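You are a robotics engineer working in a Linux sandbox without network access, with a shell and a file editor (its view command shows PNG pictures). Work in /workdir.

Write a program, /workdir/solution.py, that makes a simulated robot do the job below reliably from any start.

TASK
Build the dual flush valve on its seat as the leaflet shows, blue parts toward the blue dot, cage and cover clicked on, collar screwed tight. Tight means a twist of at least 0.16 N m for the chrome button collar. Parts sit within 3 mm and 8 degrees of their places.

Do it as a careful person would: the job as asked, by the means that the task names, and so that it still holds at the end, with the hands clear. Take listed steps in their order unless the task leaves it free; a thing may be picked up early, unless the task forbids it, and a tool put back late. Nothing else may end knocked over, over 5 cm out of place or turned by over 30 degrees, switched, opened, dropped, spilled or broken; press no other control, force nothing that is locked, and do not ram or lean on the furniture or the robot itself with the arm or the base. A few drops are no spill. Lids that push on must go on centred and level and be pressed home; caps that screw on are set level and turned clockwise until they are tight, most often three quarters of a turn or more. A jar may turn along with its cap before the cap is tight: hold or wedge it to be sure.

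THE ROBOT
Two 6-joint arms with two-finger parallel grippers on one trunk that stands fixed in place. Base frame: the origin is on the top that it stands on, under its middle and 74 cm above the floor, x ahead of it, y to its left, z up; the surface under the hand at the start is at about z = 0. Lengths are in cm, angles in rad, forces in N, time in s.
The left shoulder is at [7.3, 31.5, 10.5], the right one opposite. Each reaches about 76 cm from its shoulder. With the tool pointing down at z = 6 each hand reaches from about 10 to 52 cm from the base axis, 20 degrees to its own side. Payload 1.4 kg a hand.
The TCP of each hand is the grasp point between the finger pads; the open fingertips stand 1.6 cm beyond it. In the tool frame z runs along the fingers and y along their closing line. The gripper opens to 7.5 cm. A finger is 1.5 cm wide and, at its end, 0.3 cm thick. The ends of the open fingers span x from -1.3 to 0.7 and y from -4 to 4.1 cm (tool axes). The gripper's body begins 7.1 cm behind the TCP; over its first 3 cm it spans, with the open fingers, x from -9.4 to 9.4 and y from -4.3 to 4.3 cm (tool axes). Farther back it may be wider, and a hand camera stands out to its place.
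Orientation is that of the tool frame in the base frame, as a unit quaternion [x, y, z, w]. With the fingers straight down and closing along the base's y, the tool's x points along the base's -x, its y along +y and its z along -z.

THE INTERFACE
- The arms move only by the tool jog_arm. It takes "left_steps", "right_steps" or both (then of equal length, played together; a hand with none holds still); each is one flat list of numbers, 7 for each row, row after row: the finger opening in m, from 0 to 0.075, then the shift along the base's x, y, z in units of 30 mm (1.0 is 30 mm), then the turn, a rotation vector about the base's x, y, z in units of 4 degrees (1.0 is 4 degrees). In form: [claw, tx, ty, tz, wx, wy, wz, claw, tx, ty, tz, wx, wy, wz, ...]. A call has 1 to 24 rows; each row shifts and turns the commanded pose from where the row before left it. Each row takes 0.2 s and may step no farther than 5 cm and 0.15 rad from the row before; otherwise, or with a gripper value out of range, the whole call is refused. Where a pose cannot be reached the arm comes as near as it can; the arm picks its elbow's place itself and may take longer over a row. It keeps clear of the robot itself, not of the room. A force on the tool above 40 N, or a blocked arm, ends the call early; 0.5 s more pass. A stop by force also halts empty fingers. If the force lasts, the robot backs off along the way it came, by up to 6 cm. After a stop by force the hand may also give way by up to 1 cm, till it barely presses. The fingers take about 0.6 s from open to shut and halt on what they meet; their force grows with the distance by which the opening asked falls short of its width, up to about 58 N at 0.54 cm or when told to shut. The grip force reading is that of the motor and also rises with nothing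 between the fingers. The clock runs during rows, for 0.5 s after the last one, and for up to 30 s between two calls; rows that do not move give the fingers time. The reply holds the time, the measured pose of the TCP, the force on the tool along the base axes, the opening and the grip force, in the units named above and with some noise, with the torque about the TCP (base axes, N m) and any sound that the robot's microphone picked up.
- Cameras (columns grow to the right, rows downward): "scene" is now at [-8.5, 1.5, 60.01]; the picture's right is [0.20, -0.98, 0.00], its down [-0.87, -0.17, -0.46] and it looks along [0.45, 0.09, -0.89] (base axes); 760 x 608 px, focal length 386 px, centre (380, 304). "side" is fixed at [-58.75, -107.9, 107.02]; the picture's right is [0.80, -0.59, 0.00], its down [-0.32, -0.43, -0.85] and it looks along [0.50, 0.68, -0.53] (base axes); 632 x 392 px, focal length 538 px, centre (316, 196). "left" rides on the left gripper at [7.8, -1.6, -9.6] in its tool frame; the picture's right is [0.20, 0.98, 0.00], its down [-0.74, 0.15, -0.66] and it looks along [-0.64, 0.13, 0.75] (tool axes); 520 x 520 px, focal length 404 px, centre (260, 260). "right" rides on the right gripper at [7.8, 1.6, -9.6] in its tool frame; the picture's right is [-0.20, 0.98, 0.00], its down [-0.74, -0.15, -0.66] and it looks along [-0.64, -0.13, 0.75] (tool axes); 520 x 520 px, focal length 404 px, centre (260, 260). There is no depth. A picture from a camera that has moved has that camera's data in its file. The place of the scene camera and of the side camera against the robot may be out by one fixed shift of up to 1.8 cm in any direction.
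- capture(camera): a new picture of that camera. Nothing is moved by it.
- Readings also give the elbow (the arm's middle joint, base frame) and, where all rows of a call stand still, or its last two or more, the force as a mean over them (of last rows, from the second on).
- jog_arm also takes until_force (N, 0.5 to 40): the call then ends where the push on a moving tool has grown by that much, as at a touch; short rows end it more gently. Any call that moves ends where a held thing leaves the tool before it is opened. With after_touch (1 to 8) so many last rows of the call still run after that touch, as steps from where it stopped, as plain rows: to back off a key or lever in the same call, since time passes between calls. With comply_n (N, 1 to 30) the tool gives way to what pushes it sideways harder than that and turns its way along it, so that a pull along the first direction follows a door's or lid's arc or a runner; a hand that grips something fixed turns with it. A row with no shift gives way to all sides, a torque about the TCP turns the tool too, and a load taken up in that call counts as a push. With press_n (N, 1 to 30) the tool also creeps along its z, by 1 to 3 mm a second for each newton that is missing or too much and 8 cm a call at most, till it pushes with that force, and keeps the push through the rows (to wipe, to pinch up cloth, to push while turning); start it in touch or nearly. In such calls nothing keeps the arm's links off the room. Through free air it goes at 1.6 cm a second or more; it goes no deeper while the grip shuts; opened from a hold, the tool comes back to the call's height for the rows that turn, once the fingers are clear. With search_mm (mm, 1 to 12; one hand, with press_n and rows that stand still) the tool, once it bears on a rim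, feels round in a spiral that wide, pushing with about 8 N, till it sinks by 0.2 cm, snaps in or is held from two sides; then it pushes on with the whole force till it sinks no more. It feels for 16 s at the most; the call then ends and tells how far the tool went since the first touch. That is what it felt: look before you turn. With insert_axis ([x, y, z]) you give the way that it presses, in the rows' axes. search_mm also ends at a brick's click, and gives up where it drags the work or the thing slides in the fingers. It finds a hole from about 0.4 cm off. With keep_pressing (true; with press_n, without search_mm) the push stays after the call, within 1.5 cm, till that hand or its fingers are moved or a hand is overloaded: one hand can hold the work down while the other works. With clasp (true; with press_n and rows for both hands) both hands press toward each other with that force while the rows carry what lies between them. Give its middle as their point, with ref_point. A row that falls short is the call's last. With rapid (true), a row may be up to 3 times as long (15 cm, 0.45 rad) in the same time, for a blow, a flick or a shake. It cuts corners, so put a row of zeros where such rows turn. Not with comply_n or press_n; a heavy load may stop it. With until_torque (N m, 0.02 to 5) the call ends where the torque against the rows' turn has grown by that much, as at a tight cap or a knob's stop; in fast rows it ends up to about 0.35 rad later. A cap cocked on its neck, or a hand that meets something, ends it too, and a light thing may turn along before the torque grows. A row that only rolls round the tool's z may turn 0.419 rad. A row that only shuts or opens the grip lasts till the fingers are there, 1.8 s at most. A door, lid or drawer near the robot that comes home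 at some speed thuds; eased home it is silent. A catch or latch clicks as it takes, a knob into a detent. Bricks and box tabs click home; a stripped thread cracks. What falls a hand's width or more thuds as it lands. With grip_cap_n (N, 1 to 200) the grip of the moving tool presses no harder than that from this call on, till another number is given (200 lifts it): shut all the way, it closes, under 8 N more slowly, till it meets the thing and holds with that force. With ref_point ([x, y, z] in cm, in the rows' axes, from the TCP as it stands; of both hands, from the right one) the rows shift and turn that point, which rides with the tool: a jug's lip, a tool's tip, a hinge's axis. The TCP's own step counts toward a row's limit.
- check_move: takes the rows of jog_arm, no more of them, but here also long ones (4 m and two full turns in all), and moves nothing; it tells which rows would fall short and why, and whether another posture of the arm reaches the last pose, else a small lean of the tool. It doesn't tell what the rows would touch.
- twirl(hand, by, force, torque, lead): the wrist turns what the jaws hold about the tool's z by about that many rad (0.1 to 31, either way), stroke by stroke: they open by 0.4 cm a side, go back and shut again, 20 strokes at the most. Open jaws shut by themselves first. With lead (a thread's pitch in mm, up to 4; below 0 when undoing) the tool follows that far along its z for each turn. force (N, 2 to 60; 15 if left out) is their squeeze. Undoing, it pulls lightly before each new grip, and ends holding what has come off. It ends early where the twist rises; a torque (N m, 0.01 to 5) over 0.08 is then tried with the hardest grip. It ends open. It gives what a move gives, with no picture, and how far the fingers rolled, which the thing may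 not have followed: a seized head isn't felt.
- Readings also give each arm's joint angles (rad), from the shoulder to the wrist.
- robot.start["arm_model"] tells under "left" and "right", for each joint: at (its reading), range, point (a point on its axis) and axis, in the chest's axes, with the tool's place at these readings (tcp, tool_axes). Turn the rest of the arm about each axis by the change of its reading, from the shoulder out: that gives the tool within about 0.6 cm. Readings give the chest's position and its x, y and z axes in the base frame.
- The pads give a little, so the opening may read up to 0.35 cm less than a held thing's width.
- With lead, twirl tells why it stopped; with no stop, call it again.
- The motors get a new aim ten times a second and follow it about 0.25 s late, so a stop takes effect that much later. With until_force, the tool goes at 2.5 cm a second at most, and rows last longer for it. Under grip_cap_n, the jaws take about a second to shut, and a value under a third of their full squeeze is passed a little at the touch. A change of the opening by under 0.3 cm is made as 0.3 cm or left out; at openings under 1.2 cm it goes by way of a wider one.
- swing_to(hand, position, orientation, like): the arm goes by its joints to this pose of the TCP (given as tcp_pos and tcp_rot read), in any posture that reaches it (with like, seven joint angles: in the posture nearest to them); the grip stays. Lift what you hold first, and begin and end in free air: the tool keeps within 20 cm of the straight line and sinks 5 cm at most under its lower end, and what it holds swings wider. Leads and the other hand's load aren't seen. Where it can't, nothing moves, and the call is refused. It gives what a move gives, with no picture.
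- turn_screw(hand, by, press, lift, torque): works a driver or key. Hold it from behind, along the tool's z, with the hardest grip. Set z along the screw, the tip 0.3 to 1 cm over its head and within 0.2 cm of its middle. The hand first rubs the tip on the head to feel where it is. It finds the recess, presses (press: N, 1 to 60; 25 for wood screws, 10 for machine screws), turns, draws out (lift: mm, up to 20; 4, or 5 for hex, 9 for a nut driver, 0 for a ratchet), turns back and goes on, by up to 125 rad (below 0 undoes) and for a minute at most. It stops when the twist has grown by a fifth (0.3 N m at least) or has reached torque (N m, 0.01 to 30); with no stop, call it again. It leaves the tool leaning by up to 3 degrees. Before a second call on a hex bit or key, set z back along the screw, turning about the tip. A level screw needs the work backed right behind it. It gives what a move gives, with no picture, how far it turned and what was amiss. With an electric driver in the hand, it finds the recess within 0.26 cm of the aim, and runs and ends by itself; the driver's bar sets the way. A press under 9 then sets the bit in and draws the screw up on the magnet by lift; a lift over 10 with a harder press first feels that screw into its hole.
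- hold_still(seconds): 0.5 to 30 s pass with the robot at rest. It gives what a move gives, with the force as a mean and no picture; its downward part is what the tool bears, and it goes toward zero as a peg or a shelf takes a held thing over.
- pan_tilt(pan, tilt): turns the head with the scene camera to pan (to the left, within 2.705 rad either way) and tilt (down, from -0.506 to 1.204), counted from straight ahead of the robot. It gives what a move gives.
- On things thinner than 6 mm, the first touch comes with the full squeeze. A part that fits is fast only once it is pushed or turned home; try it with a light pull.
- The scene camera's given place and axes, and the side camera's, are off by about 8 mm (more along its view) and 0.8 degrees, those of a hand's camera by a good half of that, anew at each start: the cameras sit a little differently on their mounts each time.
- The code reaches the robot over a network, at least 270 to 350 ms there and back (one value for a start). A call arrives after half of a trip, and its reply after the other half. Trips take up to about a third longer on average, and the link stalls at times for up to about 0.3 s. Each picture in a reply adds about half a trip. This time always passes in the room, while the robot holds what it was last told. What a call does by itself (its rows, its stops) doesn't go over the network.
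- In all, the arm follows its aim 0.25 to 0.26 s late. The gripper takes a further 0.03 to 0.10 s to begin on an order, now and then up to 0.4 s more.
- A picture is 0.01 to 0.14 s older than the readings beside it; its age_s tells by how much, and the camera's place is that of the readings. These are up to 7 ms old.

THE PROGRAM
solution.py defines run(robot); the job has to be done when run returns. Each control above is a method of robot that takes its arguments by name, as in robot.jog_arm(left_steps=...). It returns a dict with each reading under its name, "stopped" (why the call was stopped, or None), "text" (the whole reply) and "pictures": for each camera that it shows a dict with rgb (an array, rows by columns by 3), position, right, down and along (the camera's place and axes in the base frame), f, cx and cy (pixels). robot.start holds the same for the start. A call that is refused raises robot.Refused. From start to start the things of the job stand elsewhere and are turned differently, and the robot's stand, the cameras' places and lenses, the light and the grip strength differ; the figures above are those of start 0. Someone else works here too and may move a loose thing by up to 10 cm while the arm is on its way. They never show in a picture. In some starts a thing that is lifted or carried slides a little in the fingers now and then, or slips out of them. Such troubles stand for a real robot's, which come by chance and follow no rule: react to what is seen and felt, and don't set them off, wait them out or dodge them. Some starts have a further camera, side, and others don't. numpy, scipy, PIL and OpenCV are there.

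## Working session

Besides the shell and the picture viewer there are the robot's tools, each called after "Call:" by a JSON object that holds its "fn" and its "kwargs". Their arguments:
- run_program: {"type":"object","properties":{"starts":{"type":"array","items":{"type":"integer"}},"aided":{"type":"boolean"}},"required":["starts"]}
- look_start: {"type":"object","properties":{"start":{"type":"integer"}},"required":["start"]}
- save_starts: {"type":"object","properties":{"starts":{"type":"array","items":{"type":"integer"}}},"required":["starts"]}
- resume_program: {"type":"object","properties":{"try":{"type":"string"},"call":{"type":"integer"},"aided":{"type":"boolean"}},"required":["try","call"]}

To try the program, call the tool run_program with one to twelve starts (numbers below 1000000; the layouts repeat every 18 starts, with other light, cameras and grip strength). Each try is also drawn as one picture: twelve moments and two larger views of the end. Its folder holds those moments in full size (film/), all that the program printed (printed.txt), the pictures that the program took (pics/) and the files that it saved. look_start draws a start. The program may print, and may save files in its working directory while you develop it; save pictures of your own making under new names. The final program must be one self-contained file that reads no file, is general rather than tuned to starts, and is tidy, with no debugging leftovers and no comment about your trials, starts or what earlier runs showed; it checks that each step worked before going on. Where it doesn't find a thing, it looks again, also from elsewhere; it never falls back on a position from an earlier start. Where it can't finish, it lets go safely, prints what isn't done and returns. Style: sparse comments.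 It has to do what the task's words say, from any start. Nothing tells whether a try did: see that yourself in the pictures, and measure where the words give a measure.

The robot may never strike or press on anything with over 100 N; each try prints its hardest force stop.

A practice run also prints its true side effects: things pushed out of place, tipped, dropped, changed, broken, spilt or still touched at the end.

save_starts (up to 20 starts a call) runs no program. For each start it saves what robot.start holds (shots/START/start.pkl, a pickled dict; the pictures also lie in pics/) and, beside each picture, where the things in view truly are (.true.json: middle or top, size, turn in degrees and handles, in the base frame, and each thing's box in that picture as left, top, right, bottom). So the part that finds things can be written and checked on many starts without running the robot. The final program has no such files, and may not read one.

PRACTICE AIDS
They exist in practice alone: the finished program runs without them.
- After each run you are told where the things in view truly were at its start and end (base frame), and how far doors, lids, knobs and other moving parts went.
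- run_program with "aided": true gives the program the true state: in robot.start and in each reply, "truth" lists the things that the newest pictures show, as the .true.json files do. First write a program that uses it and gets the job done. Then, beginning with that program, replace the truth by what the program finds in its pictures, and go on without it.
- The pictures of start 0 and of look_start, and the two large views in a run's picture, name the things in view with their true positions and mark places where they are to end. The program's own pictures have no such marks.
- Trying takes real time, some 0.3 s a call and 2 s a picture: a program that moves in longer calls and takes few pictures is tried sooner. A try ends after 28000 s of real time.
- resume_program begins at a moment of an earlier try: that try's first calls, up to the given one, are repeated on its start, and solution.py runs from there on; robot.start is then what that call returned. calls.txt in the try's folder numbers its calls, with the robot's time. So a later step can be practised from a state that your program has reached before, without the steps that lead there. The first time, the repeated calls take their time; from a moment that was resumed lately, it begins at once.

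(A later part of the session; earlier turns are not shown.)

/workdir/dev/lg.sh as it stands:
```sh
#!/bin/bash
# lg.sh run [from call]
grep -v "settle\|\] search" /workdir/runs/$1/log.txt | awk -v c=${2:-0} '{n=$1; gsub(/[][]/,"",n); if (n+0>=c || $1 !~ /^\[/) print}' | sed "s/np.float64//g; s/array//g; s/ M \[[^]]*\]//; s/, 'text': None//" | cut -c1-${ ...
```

```bash
cd /workdir && grep "found\|search" runs/042_start26/log.txt | cut -c1-520 | head; grep "plan\|inspect\|TROUBLE" runs/042_start26/log.txt | cut -c1-200 | head -8; grep -A3 "===== cage" runs/042_start21/log.txt | cut -c1-200; dev/lg.sh 042_start21 120 170 | grep -v "held\|hover" | head -30
```

```text
[4] search {'low': {}}
[38] search {'low': {'rod stand': 0.5, 'blue float': 0.0, 'blue button': 0.47, 'green button': 0.54}}
[40] search {'low': {'rod stand': 0.5, 'blue float': 0.0, 'blue button': 0.49}}
[42] search {'low': {'rod stand': 0.53, 'blue float': 0.0}}
[46] search {'low': {'rod stand': 0.53, 'blue float': 0.0}}
[48] search {'low': {'rod stand': 0.53, 'blue float': 0.0}}
[54] search {'low': {'rod stand': 0.53, 'blue float': 0.0}}
[56] search {'low': {'rod stand': 0.53, 'blue float': 0.0}}
[57] found {'leaflet': [55.3, 10.3], 'seat': [33.9, 11.9], 'rod stand': [28.0, -11.6], 'nest': [36.5, 27.0], 'washer': [21.2, 13.2], 'lift tube': [40.5, 38.5], 'cage': [60.0, -7.4], 'blue float': None, 'green float': [23.1, 3.4], 'cover': [21.7, 32.5], 'blue push rod': [27.9, -9.5], 'green push rod': [27.9, -13.7], 'collar': [37.1, -25.0], 'blue button': [38.5, 47.4], 'green button': [52.7, -16.1]}
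[57] plan washer left cost 0.7+1.1 tilt -0 tcp z 2.17 at [21.18 13.22 -0.  ]  []
[59] inspect washer score 0.78 edges 0.69 165 moved [-2.1 0.7 -0.6mm -0.4 -0.1 -0.0deg] z -0.06
[83] plan lift tube left cost 0.0+0.0 tilt 10 tcp z 7.32 at [40.48 38.47  0.  ]  []
[85] inspect lift tube score 0.71 edges 0.65 166 moved [-0.5 1.7 4.0mm 0.6 -0.8 0.0deg] z 0.40
[104] TROUBLE no grasp brings the cage to its place
[107] TROUBLE no grasp brings the cage to its place
[109] TROUBLE no grasp brings the cage to its place
[111] TROUBLE no grasp brings the cage to its place
[109] ===== cage 187s
[109] plan cage right cost 1.2+7.9 tilt -55 tcp z 8.17 at [ 42.94 -21.79   3.57]  [(array([ 22., -54.]), np.float64(1.0))]
[111] inspect cage score 0.59 edges 0.71 463 moved [-0.4 -4.7 0.4mm -0.5 -0.9 -0.6deg] z 3.60
[114]   reach {} [-0.7 0.1 1.1mm 0.1 0.1 -0.0deg] F [-0.9 -0.6  0.7] M [0.03 0.01 0.02] w 7.49
[123]   sink {'rows': 9, 'gone': 0.77} [0.9 -1.8 -7.7mm -0.8 -0.8 0.0deg] F [-0.28  0.19  2.15] w 5.51
[123]   set down {} [1.7 -0.9 5.3mm -0.4 -0.2 0.3deg] F [-0.28  0.19  2.15] w 5.51
[126] plan cage right cost 0.6+0.3 tilt 20 tcp z 7.49 at [ 22.15 -54.48   0.  ]  []
[128] inspect cage score 0.02 edges 0.03 366 moved [6.7 2.3 -2.8mm -2.2 0.2 0.0deg] z -0.28
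[128] TROUBLE the cage is not where it was seen
[156] plan cage right cost 1.2+0.7 tilt 15 tcp z 6.11 at [ 25.53 -60.42   0.55]  []
[158] inspect cage score 0.46 edges 0.72 386 moved [-0.5 -2.4 0.0mm -0.5 0.1 0.1deg] z 0.55
[161]   reach {} [1.0 1.4 0.4mm -0.0 -0.1 -0.2deg] F [-0.3  1.1  0.4] w 7.31
[162]   gripped {}  F [0.04 1.54 2.4 ] w 5.51
[172]   sink {'rows': 23, 'gone': 7.05} [-0.9 0.4 -70.5mm 0.1 -0.2 0.1deg] F [3.19 1.9  1.32] w 5.51
[179]   sink {'rows': 6, 'gone': 1.05} [0.1 0.4 -10.5mm 0.1 -0.1 -0.1deg] F [0.91 0.39 3.32] w 5.51
[180]   sink {'rows': 2, 'gone': 1.05} [0.0 0.4 -10.5mm 0.1 -0.1 -0.1deg] F [0.87 0.82 5.29] w 5.51
[180]   sunk {'height': 0.23, 'release': 0.0}  F [0.87 0.82 5.29] w 5.51
[181]   pressed {'force': 8} [-0.4 -1.4 -0.6mm -0.2 0.3 -0.0deg] F [-0.54 -0.1   4.89] w 5.51
[182]   pressed {'force': 14} [-0.8 -1.7 -1.9mm -0.6 0.3 0.0deg] F [-1.01  0.46  9.76] w 5.51
[183]   pressed {'force': 20} [-1.6 -1.7 -2.5mm -0.7 0.4 0.1deg] F [-0.31  0.36 15.27] w 5.51
[184]   pressed {'force': 26} [-2.2 -2.4 -3.5mm -0.9 0.6 0.2deg] F [ 0.15  0.91 20.25] w 5.51
[185]    REPLY None ['heard: snap']
[185]   pressed {'force': 32} [-3.9 -3.3 -7.4mm -1.4 1.2 0.1deg] F [-1.02  1.49 22.93] w 5.51
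[190] placed cage own 0.64/325 0.68/224 base 0.80/136 0.71/200
[190]   result cage [-0.3 0.3 0.9mm -0.2 -0.3 0.3deg]
[190] ===== blue float 289s
[190] plan blue float right cost 0.2+0.4 tilt 20 tcp z 3.99 at [19.65  0.8  -0.  ]  []
[192] TROUBLE no clear way for the right arm
[195] plan blue float left cost 0.3+0.7 tilt 25 tcp z 3.97 at [19.65  0.8  -0.  ]  []
[200] inspect blue float score 0.66 edges 0.63 113 moved [-2.0 1.8 1.0mm 0.2 0.0 0.0deg] z 0.10
[203]   reach {} [-1.2 -0.0 -0.1mm 0.0 -0.0 0.1deg] F [0.1 0.9 1.2] w 5.8
[204]   gripped {}  F [-0.22  0.76  0.6 ] w 3.46
[221]   sink {'rows': 24, 'gone': 7.62} [-0.7 -1.8 -76.2mm 0.1 -0.1 -0.1deg] F [ 3.32 -3.41  1.9 ] w 3.46
[222]   sink {'rows': 3, 'gone': 8.03} [-0.8 -1.8 -80.3mm -0.0 -0.3 -0.1deg] F [ 2.71 -2.3   2.74] w 3.46
```

View /workdir/runs/042_start26/pics/000_scene.png

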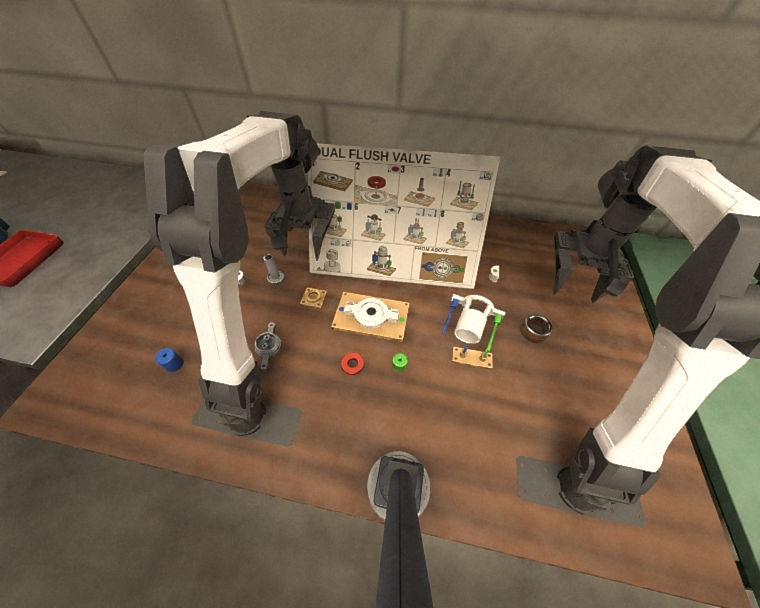

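```bash
cd /workdir && wc -l src/*.py && cat src/k_job.py
```

```text
   113 src/a_geom.py
   158 src/b_shape.py
   188 src/c_parts.py
   237 src/d_fit.py
   109 src/e_kin.py
   193 src/f_find.py
   196 src/g_arm.py
   141 src/h_world.py
   257 src/i_look.py
   178 src/j_plan.py
   300 src/k_job.py
  2070 total
# ---------------------------------------------------------------- the job

class Job(Planner):
    def pick(self, part):
        """Takes the part; gives the arm, the pose to carry it to, and whether that is its home."""
        for _ in range(4):
            arm, T, G, goal, final = self.plan(part)
            part.T = T
            arm.span = float(part.widths(G))
            arm.opening = opening_for(arm.span)
            part.failed.append((arm, T @ G))
            self.go(arm, inverse(arm.side, T @ G @ shift(z=-LOOK)))
            self.inspect(arm, part)
            moved = gap(T, part.T)
            if norm(moved[:3]) < 1.5 and norm(moved[3:]) < 10 * DEG:
                break
            part.failed.pop()
        else:
            raise Trouble(f"the {part.name} does not stay in one place")
        arm.reach(part.T @ G)
        arm.jaws(0, part.squeeze)
        note("gripped", arm=arm)
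        if abs(arm.width - arm.span + 0.1) > 0.35:
            arm.jaws(opening_for(arm.span))
            arm.slide(arm.aimed @ shift(z=-LOOK))
            raise Trouble(f"the jaws did not close on the {part.name}")
        arm.held, arm.grip = part, inv(arm.T) @ part.T
        arm.grip[1, 3] -= move(arm.grip, move(G, (0, 0, 1.0)))[1]
        self.lift(arm)
        return arm, goal, final

    def lift(self, arm):
        """Raises the hand a little, and far enough to draw a held part off the valve."""
        rise = 3.0
        if arm.held:
            x, y, z = move(inv(arm.held.home()), (arm.T @ arm.grip)[:3, 3])
            if np.hypot(x, y) < 2:
                rise = max(arm.held.clear + HOVER - z, 0.5)
        arm.slide(shift(z=rise) @ arm.aimed, 0.6)

    def set_down(self, arm, T):
        part = arm.held
        self.go(arm, inverse(arm.side, shift(z=3) @ T @ inv(arm.grip)))
        self.sight_in_hand(arm)
        arm.slide(shift(z=2.8) @ T @ inv(arm.grip))
        arm.slide(shift(z=1.5) @ T @ inv(arm.grip), 0.5)
        arm.sink(2.6, force=2)
        part.failed = []
        note("set down", arm=arm, miss=gap(T, arm.T @ arm.grip))
        part.T, part.doubt = part.at_rest(arm.T @ arm.grip), 0.2
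        arm.jaws(arm.span + 0.9)
        arm.held = None
        arm.slide(arm.aimed @ shift(z=-1))
        arm.opening = opening_for(arm.span)
        arm.slide(arm.aimed @ shift(z=1 - LOOK))

    def sight_in_hand(self, arm):
        view, part = self.hand_view(arm), arm.held
        part.T = arm.T @ arm.grip
        bodies = self.standing() + [part]
        tie = Tie(part, spread((0.4, 0.15, 0.4), (1.5, 6, 1.5)), handle=inv(arm.grip))
        shift_body(view, part, bodies, 16)
        edges, _ = fit([(view, part)], bodies, [part], [tie], (10, 6, 4, 2.5))
        note("held", part=part, edges=edges, views=[view], moved=gap(arm.grip, inv(arm.T) @ part.T), local=np.zeros(6))
        arm.grip = inv(arm.T) @ part.T

    def line_up(self, arm, watchers, home, height, within):
        """Holds the part over its home at about this height; gives the true height and the way down."""
        part = arm.held
        for attempt in range(5):
            local = self.sight_held(arm, watchers)
            goal = (part.spun_like(home, part.T) if part.turns == 0 else home) @ shift(z=height)
            note("hover", part=part, off=gap(goal, part.T))
            if attempt == 4 or attempt and part.misses_by(part.T, goal) < within * (1.2 + 0.15 * attempt):
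                return move(inv(home), part.T[:3, 3])[2], -(local @ home)[:3, 2]
            arm.settle(local @ goal, within)

    def screw(self, arm, down):
        """Turns the collar clockwise, stroke by stroke, in a grip that slips before the cage can be levered off."""
        part, first = arm.held, arm.T
        axis, wide = pose(turn_onto(UP, -down), (first @ arm.grip)[:3, 3]), arm.span + 1.4

        def joints(angle, turned):
            return inverse(arm.side, axis @ pose(rz(angle)) @ shift(z=-PITCH * turned / (2 * PI)) @ inv(axis) @ first)

        arm.jaws(wide)
        arm.held = None
        self.park(self.other(arm))
        angles = np.arange(-90, 91, 3) * DEG
        q = joints(angles, 5 * PI)
        blocked = angles[(margin(q) < 0.08) | (self.room(arm, q, wide, [part], other=True) < 0.15)]
        low, high = blocked[blocked < 0].max(initial=-PI / 2) + 3 * DEG, blocked[blocked > 0].min(initial=PI / 2) - 3 * DEG
        at, turned, twists = 0.0, 0.0, []
        while len(twists) < 5:
            if turned > 10 * PI or high - low < 15 * DEG:
                raise Trouble("the collar does not turn tight")
            arm.jaws(wide)
            arm.swing(list(joints(np.linspace(at, high, 4)[1:], turned)))
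            arm.jaws(0, 10)
            at = high
            while at > low + DEG and len(twists) < 5:
                arm.squeeze = 14 if twists else 10
                by = np.arange(1.5 * DEG, min(at - low + DEG, (7 if twists else 25) * DEG), 1.5 * DEG)
                arm.follow(joints(at - by, turned + by), force=3)
                at, turned = at - by[-1], turned + by[-1]
                twists = twists + [arm.torque[2]] if np.mean(twists[-2:] + [arm.torque[2]]) > 0.17 else []
                note("turn", arm=arm, turned=round(turned / DEG), miss=gap(arm.aimed, arm.T))
            arm.target = arm.q
            arm.press(0)

    def click(self, arm, needed):
        """Presses ever harder till this many catches are shut."""
        for force in (8, 14, 20, 26, 32, 37):
            if self.robot.clicks < needed:
                arm.press(force)
                note("pressed", arm=arm, force=force, miss=gap(arm.aimed, arm.T))

    def slip_beside(self, arm, watchers, home):
        """Lowers a button beside its twin, which leans over while it is alone, and nudges that upright."""
        part = arm.held
        height, down = self.line_up(arm, watchers, home @ shift(0.55), part.clear + HOVER, 0.1)
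        height -= arm.sink(height - part.entry - 0.55, down)
        arm.slide(pose(p=-0.5 * home[:3, 0]) @ arm.aimed, 0.12)
        for _ in range(3):
            self.sight_held(arm, watchers)
            off = (part.T[:3, 3] - home[:3, 3] - 0.03 * home[:3, 0]) * [1, 1, 0]
            note("hover", part=part, off=gap(home, part.T))
            if norm(off) < 0.08:
                break
            arm.slide(pose(p=-0.8 * off) @ arm.aimed, 0.05)
        return move(inv(home), part.T[:3, 3])[2], down

    def insert(self, arm, goal, watchers):
        """Lowers the held part into its place till the fingers must let go; gives the height left and the way down."""
        part = arm.held
        home, hover = part.base.T @ goal, part.entry + HOVER
        beside = part.twin and part.twin.fitted
        if part.clear > part.entry and not part.twin:
            height, down = self.line_up(arm, watchers, home, part.clear + HOVER, 0.15)
            arm.sink(height - hover - 0.4, down)
        for attempt in range(3):
            height, down = self.slip_beside(arm, watchers, home) if beside else self.line_up(arm, watchers, home, hover, 0.06)
            release = self.release_height(arm, part.spun_like(home, part.T))
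            enough = max(release + 0.2, 0.75 if part.name == "collar" else 0.5)
            height -= arm.sink(height - release + 0.4 * (release == 0), down)
            if height > enough:
                height -= arm.sink(1.0, down, force=5, search_mm=3)
            note("sunk", arm=arm, height=round(float(height), 2), release=float(release))
            if height < enough:
                return height, down
            arm.press(0)
            arm.slide(shift(z=(part.clear + HOVER if beside else hover) - height) @ arm.aimed, 0.5, free=True)
        raise Trouble(f"the {part.name} does not go into its place")

    def fit_part(self, arm, goal):
        part = arm.held
        home = part.base.T @ goal
        sweep = inverse(arm.side, home @ shift(z=np.linspace(part.clear + HOVER, 0, 3)) @ inv(arm.grip))
        self.go(arm, sweep[0])
        watchers = self.watch(arm, move(home, UP * (part.entry + part.clear) / 2.5), sweep)
        height, down = self.insert(arm, goal, watchers)
        if part.push:
            self.click(arm, self.catches() + 1)
        arm.press(0)
        part.T, part.doubt = home, 0.0
        if part.name == "collar":
            self.screw(arm, down)
            watchers = []
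        arm.jaws(arm.span + 0.7)
        arm.held = None
        arm.slide(shift(z=max(part.entry + HOVER, 2.5) - height) @ arm.aimed, free=True)
        if part.twin and part.twin.fitted:
            part.twin.T = part.twin.home()
        self.verify([arm] + watchers, part)
        if part.twin and part.twin.fitted:
            self.verify([arm] + watchers, part.twin)

    def catches(self):
        return sum(part.fitted and part.push > 0 for part in self.parts)

    def verify(self, arms, part):
        """Looks whether a part that was let go sits in its place."""
        part.fitted = False
        seen = self.sight_placed(arms, part)
        home = part.spun_like(part.home(), part.T)
        off = gap(home @ shift(*part.shape.middle), part.T @ shift(*part.shape.middle))
        note("result", part=part, off=off)
        if seen < 0.25:
            part.lose(home[:3, 3], fell=True)
            raise Trouble(f"the {part.name} is not on the valve")
        slack = 2 if part.twin and not part.twin.fitted else 1
        if norm(off[:2]) > 0.28 * slack or abs(off[2]) > 0.22 or norm(off[3:]) > 7 * DEG * slack:
            raise Trouble(f"the {part.name} does not sit right")
        part.T, part.fitted = part.spun_like(part.T, part.home()), True

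    def click_again(self):
        """Presses the valve down by its topmost firm part if a catch is open."""
        for _ in range(3):
            if self.robot.clicks >= self.catches():
                return
            part = [p for p in self.parts if p.fitted and (p.push or p.name == "collar")][-1]
            G = grasps(part)[0]
            costs, spins = (np.array(a) for a in zip(*(self.goal_costs(arm, part, G, 26) for arm in self.arms)))
            a, g = np.unravel_index(costs.argmin(), costs.shape)
            arm, tool = self.arms[a], part.home() @ spins[a, g] @ G[g]
            arm.opening = part.across + 1.3
            self.go(arm, inverse(arm.side, shift(z=3) @ tool))
            arm.slide(tool, 0.5, free=True)
            arm.jaws(0, 40)
            arm.target = arm.q
            self.click(arm, self.catches())
            arm.press(0)
            arm.jaws(part.across + 1.3)
            arm.slide(shift(z=3) @ arm.aimed, free=True)
        if self.robot.clicks < self.catches():
            raise Trouble("the cage and cover are not both clicked on")

    def put_away(self, arm):
        """Sets the held part down on the table."""
        part = arm.held
        poses = self.stops(part)[0]
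        costs, spins = self.table_costs(arm, part, poses, inv(arm.grip)[None], False)
        for k in np.argsort(costs[:, 0])[:30]:
            cost, spin = self.table_costs(arm, part, poses[k:k + 1], inv(arm.grip)[None], True)
            if cost[0, 0] < np.inf:
                return self.set_down(arm, poses[k] @ spin[0, 0])
        raise Trouble(f"no place to set the {part.name} down")

    def free_hands(self):
        """Backs both hands away from whatever they touch and empties them."""
        for arm in self.arms:
            for _ in range(3):
                try:
                    if not arm.held:
                        arm.jaws(max(arm.opening, arm.width + 0.7))
                    if arm.held or self.room(arm, arm.target[None], arm.width)[0] < 1.5:
                        self.lift(arm)
                    if arm.held:
                        self.put_away(arm)
                    break
                except MISHAPS as mishap:
                    print(f"While freeing the {arm.name} hand: {mishap}")
                    note("trouble", what=mishap)

    def persist(self, step, what, tries=8):
        """Repeats a step till it reports that it is done, starting afresh after each mishap."""
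        for _ in range(2 * tries):
            try:
                if step():
                    return
            except MISHAPS as mishap:
                print(f"Trying again: {mishap}")
                note("trouble", what=mishap)
                self.free_hands()
                tries -= 1
                if not tries:
                    break
        raise Trouble(f"gave up on {what}")

    def advance(self, part):
        """Takes the part one move nearer to its place; tells whether it is fitted."""
        if part.T is None:
            self.search([part], self.seat.T[:3, 3] if part.last_seen is None else part.last_seen)
        if part.T is None:
            part.lose(part.last_seen, fell=True)
            raise Trouble(f"the {part.name} was not found")
        if not part.fitted:
            arm, goal, final = self.pick(part)
            (self.fit_part if final else self.set_down)(arm, goal)
        if part.fitted:
            self.click_again()
        return part.fitted

    def withdraw(self):
        """Lowers and lets go of whatever is still held, and takes both hands away."""
        for arm in self.arms:
            if arm.held:
                arm.sink(30, force=2)
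                arm.jaws(arm.span + 0.9)
                arm.held = None
                self.lift(arm)
        for arm in self.arms:
            self.park(arm)
        return True


def run(robot):
    job = Job(robot)
    try:
        job.persist(job.survey, "the survey of the table", 3)
        for part in job.parts + job.parts[-2:]:
            note("begin", job=job, part=part)
            job.persist(lambda: job.advance(part), f"the {part.name}")
        print("The valve is built.")
    except Trouble as trouble:
        print(f"Stopped: {trouble}. Not fitted: {', '.join(p.name for p in job.parts if not p.fitted) or 'nothing'}.")
    try:
        job.persist(job.withdraw, "parking the arms", 3)
    except Trouble as trouble:
        print(f"Stopped: {trouble}.")
```

```bash
cd /workdir && cat src/g_arm.py
```

```text
# ---------------------------------------------------------------- moving an arm

# The joints' friction, as half their dead band in rad, and their stiffness in N m / rad.
PLAY = np.array([6.5, 11, 10, 9, 8, 6]) / 1e3
STIFFNESS = np.array([80, 90, 85, 9, 10, 10])
GEARING = np.array([1, 1, 1.009, 1, 1, 1])


class Trouble(Exception):
    """A step did not go as planned; it may be tried again after a new look."""


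MISHAPS = (Trouble, ArithmeticError, LookupError, ValueError)


class Listener:
    """The robot, with a count of the catches that it has heard snap shut and not pop open again."""

    def __init__(self, robot):
        self.robot, self.start, self.clicks = robot, robot.start, 0

    def __getattr__(self, name):
        def call(**arguments):
            try:
                reply = getattr(self.robot, name)(**arguments)
            except self.robot.Refused as refusal:
                raise Trouble(f"the robot refused {name} ({refusal})") from None
            heard = "".join(reply["text"].split("heard:")[1:])
            self.clicks += heard.count("snap") - heard.count("pop")
            return reply
        return call


def windup(side, q, force):
    """How far the soft joints must be commanded past q for the tool to push down with force."""
    T, points, axes = chain(side, q)
    lever = T[..., None, :3, 3] - points
    return -force * np.cross(axes, lever)[..., 2] / 100 / STIFFNESS


class Arm:
    """One arm. Its poses and joint angles are the true ones, as far as the calibration tells them."""

    def __init__(self, robot, name):
        self.robot, self.name, self.side = robot, name, SIDE[name]
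        self.zero_error, self.footing = 1.7 * (1 - GEARING), np.eye(4)
        self.read(robot.start)
        self.aim, self.target, self.opening = self.reading, self.q, min(self.width, 7.5)
        self.given_mount = inv(self.reading) @ View(robot.start["pictures"][name]).T
        self.mount = self.given_mount
        self.held = self.grip = None
        self.span, self.squeeze = 0.0, 200

    def read(self, reply):
        self.reading = pose(quat_matrix(reply[self.name + "_tcp_rot"]), reply[self.name + "_tcp_pos"])
        self.width = reply[self.name + "_gripper_width"]
        self.force = np.array(reply.get(self.name + "_mean force", reply[self.name + "_wrist_force"]))
        self.torque = np.array(reply[self.name + "_wrist_torque"])

    def true_pose(self, motors):
        return self.footing @ forward(self.side, motors * GEARING + self.zero_error)

    def motors(self, q):
        return (inverse(self.side, inv(self.footing) @ forward(self.side, q)) - self.zero_error) / GEARING

    @property
    def q(self):
        return inverse(self.side, self.T)

    @property
    def T(self):
        return self.true_pose(inverse(self.side, self.reading))

    @property
    def aimed(self):
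        return forward(self.side, self.target)

    def fingers(self):
        return Body(jaws_shape(round(self.width, 1)), self.T)

    def picture(self):
        view = View(self.robot.capture(camera=self.name)["pictures"][self.name], self.T @ self.mount)
        view.arm, view.joints = self, inverse(self.side, self.reading)
        view.screens = [(self.fingers().shape, inv(self.mount))]
        view.size[1] *= 0.82
        return view

    def jog(self, steps, **modes):
        rows = [np.r_[self.opening / 100, d[:3] / 3, d[3:] / (4 * DEG)] for d in steps]
        reply = self.robot.jog_arm(**{self.name + "_steps": np.concatenate(rows).tolist()}, grip_cap_n=self.squeeze, **modes)
        self.read(reply)
        stopped = reply["stopped"] or ("out of reach" if "out of reach" in reply["text"] else "")
        if self.held and self.opening == 0 and ("left the tool" in stopped or self.width < max(self.span - 0.7, 0.25)):
            self.held.lose((self.T @ self.grip @ shift(*self.held.shape.middle))[:3, 3], fell=True)
            stopped, self.held = f"the {self.held.name} slipped out", None
        if stopped and not ("search_mm" in modes and self.held):
            self.aim, self.target = self.reading, self.q
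            raise Trouble(f"the {self.name} arm stopped short ({stopped})")

    def play(self, poses):
        """Commands the poses, one to a row."""
        steps, at = [], self.aim
        for T in poses:
            d = gap(at, T)
            n = int(max(norm(d[:3]) / 4.8, norm(d[3:]) / 0.145)) + 1
            steps, at = steps + [d / n] * n, T
        for k in range(0, len(steps), 24):
            self.jog(steps[k:k + 24])
        self.aim = at

    def follow(self, path, free=False, force=0.0):
        """Runs through joint angles, each joint led by its friction; in free air the lag that is left is learnt."""
        path = np.asarray(path)
        lead = PLAY * np.clip(np.diff(np.vstack([self.target, path]), axis=0) / 3e-4, -1, 1)
        commands = self.motors(path) + lead + windup(self.side, path, force)
        self.play(forward(self.side, np.vstack([commands, commands[-1]])))
        self.target = path[-1]
        if free:
            miss, travel = self.q - path[-1], path[-1] - path[max(len(path) - 5, 0)]
            share = 1.0 if np.abs(miss).max() > 0.03 else 0.45 * (travel * lead[-1] > 0.009 * PLAY)
            self.aim = forward(self.side, commands[-1] + share * miss)

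    def swing(self, corners):
        """Moves through free air, straight in joint angles from corner to corner."""
        path = []
        for a, b in zip([self.target] + list(corners), corners):
            T = forward(self.side, np.linspace(a, b, 9))
            moves = np.array([gap(A, B) for A, B in zip(T, T[1:])])
            length, turn = np.linalg.norm(moves.reshape(-1, 2, 3), axis=2).sum(0)
            t = np.linspace(0, 1, int(max(length / 3, turn / 0.1, np.abs(b - a).max() / 0.1)) + 3)[1:, None]
            path += list(a + (b - a) * (t - 0.6 * np.sin(2 * PI * t) / (2 * PI)))
        self.follow(path, free=True)

    def slide(self, T, pace=1.0, free=False):
        """Moves the tool straight to T, by pace at each row."""
        d = gap(self.aimed, T)
        n = int(max(norm(d[:3]), 20 * norm(d[3:])) / pace) + 1
        path = inverse(self.side, np.array([nudge(self.aimed, d * t) for t in np.linspace(0, 1, n + 1)[1:]]))
        if margin(path).min() < min(0.04, margin(self.target)):
            raise Trouble(f"the {self.name} arm cannot reach that far")
        self.follow(path, free)

    def reach(self, T):
        """Runs the open fingers in to T along their own direction, once more if they end too deep or too shallow."""
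        self.slide(T @ shift(z=-2.5), 1.5, free=True)
        for _ in range(3):
            self.slide(T @ shift(z=-1.0), 0.6, free=True)
            self.slide(T, 0.35, free=True)
            miss = gap(T, self.T)[:3] @ T[:3, :3]
            note("reach", arm=self, miss=gap(T, self.T))
            if norm(miss / (0.3, 0.4, 0.15)) < 1:
                break
        if norm(miss) > 0.6:
            self.slide(self.aimed @ shift(z=-3), free=True)
            raise Trouble(f"the {self.name} hand was held up on its way in")

    def settle(self, T, within):
        """Brings the held part to T precisely, every joint arriving the way that it will turn when the tool goes down."""
        tool = T @ inv(self.grip)
        q = inverse(self.side, tool)
        if margin(q) < 0.04:
            raise Trouble(f"the {self.name} arm cannot reach that far")
        down = inverse(self.side, shift(z=-0.6) @ tool) - q
        run_up = np.where(down < -1e-6, -1, 1) * np.clip(np.abs(down), 0.012, 0.03)
        for attempt in range(12):
            self.follow([q - run_up, q - run_up, q - run_up / 2, q - run_up / 6, q], free=True)
            note("settle", arm=self, q=((self.q - q) * 1e3).round(1), run_up=(run_up * 1e3).round(), miss=gap(T, self.T @ self.grip))
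            if self.held.misses_by(self.T @ self.grip, T) < within * (0.85 + 0.04 * attempt):
                break

    def sink(self, depth, down=-UP, force=3, **modes):
        """Lets the tool creep down by depth, or till it bears on something with force; gives how far it went."""
        start, gone = self.reading, 0.0
        while gone < depth - 0.2:
            rows = int(np.clip((depth - gone) / 0.31 + 0.9, 2, 24))
            self.jog(np.zeros((rows, 6)), press_n=force, insert_axis=list(down), **modes)
            before, gone = gone, gap(start, self.reading)[:3] @ down
            note("sink", arm=self, rows=rows, gone=round(float(gone), 2), miss=gap(start, self.reading))
            if modes or gone - before < 0.2 * (rows - 1.3):
                break
        self.target = self.q
        wound = forward(self.side, self.target + windup(self.side, self.target, np.clip(self.force[2] - 1.3, 0, 8)))
        self.aim = pose(p=gap(start, self.reading)[:3] + UP * gap(self.aimed, wound)[2]) @ self.aim
        return gone

    def press(self, force):
        """Pushes straight down about this hard where the tool stands; 0 ends the push."""
        start = inverse(self.side, self.aim)
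        wound = windup(self.side, self.target, force)
        end = self.motors(self.target) + wound + PLAY * np.clip(wound / PLAY, -1, 1)
        path = np.linspace(start, end, int(np.abs(end - start).max() / 0.02) + 2)[1:]
        self.play(forward(self.side, np.vstack([path, end, end])))

    def jaws(self, opening, squeeze=200):
        self.opening, self.squeeze = float(np.clip(opening, 0, 7.5)), squeeze
        self.play([self.aim] * 2)
```

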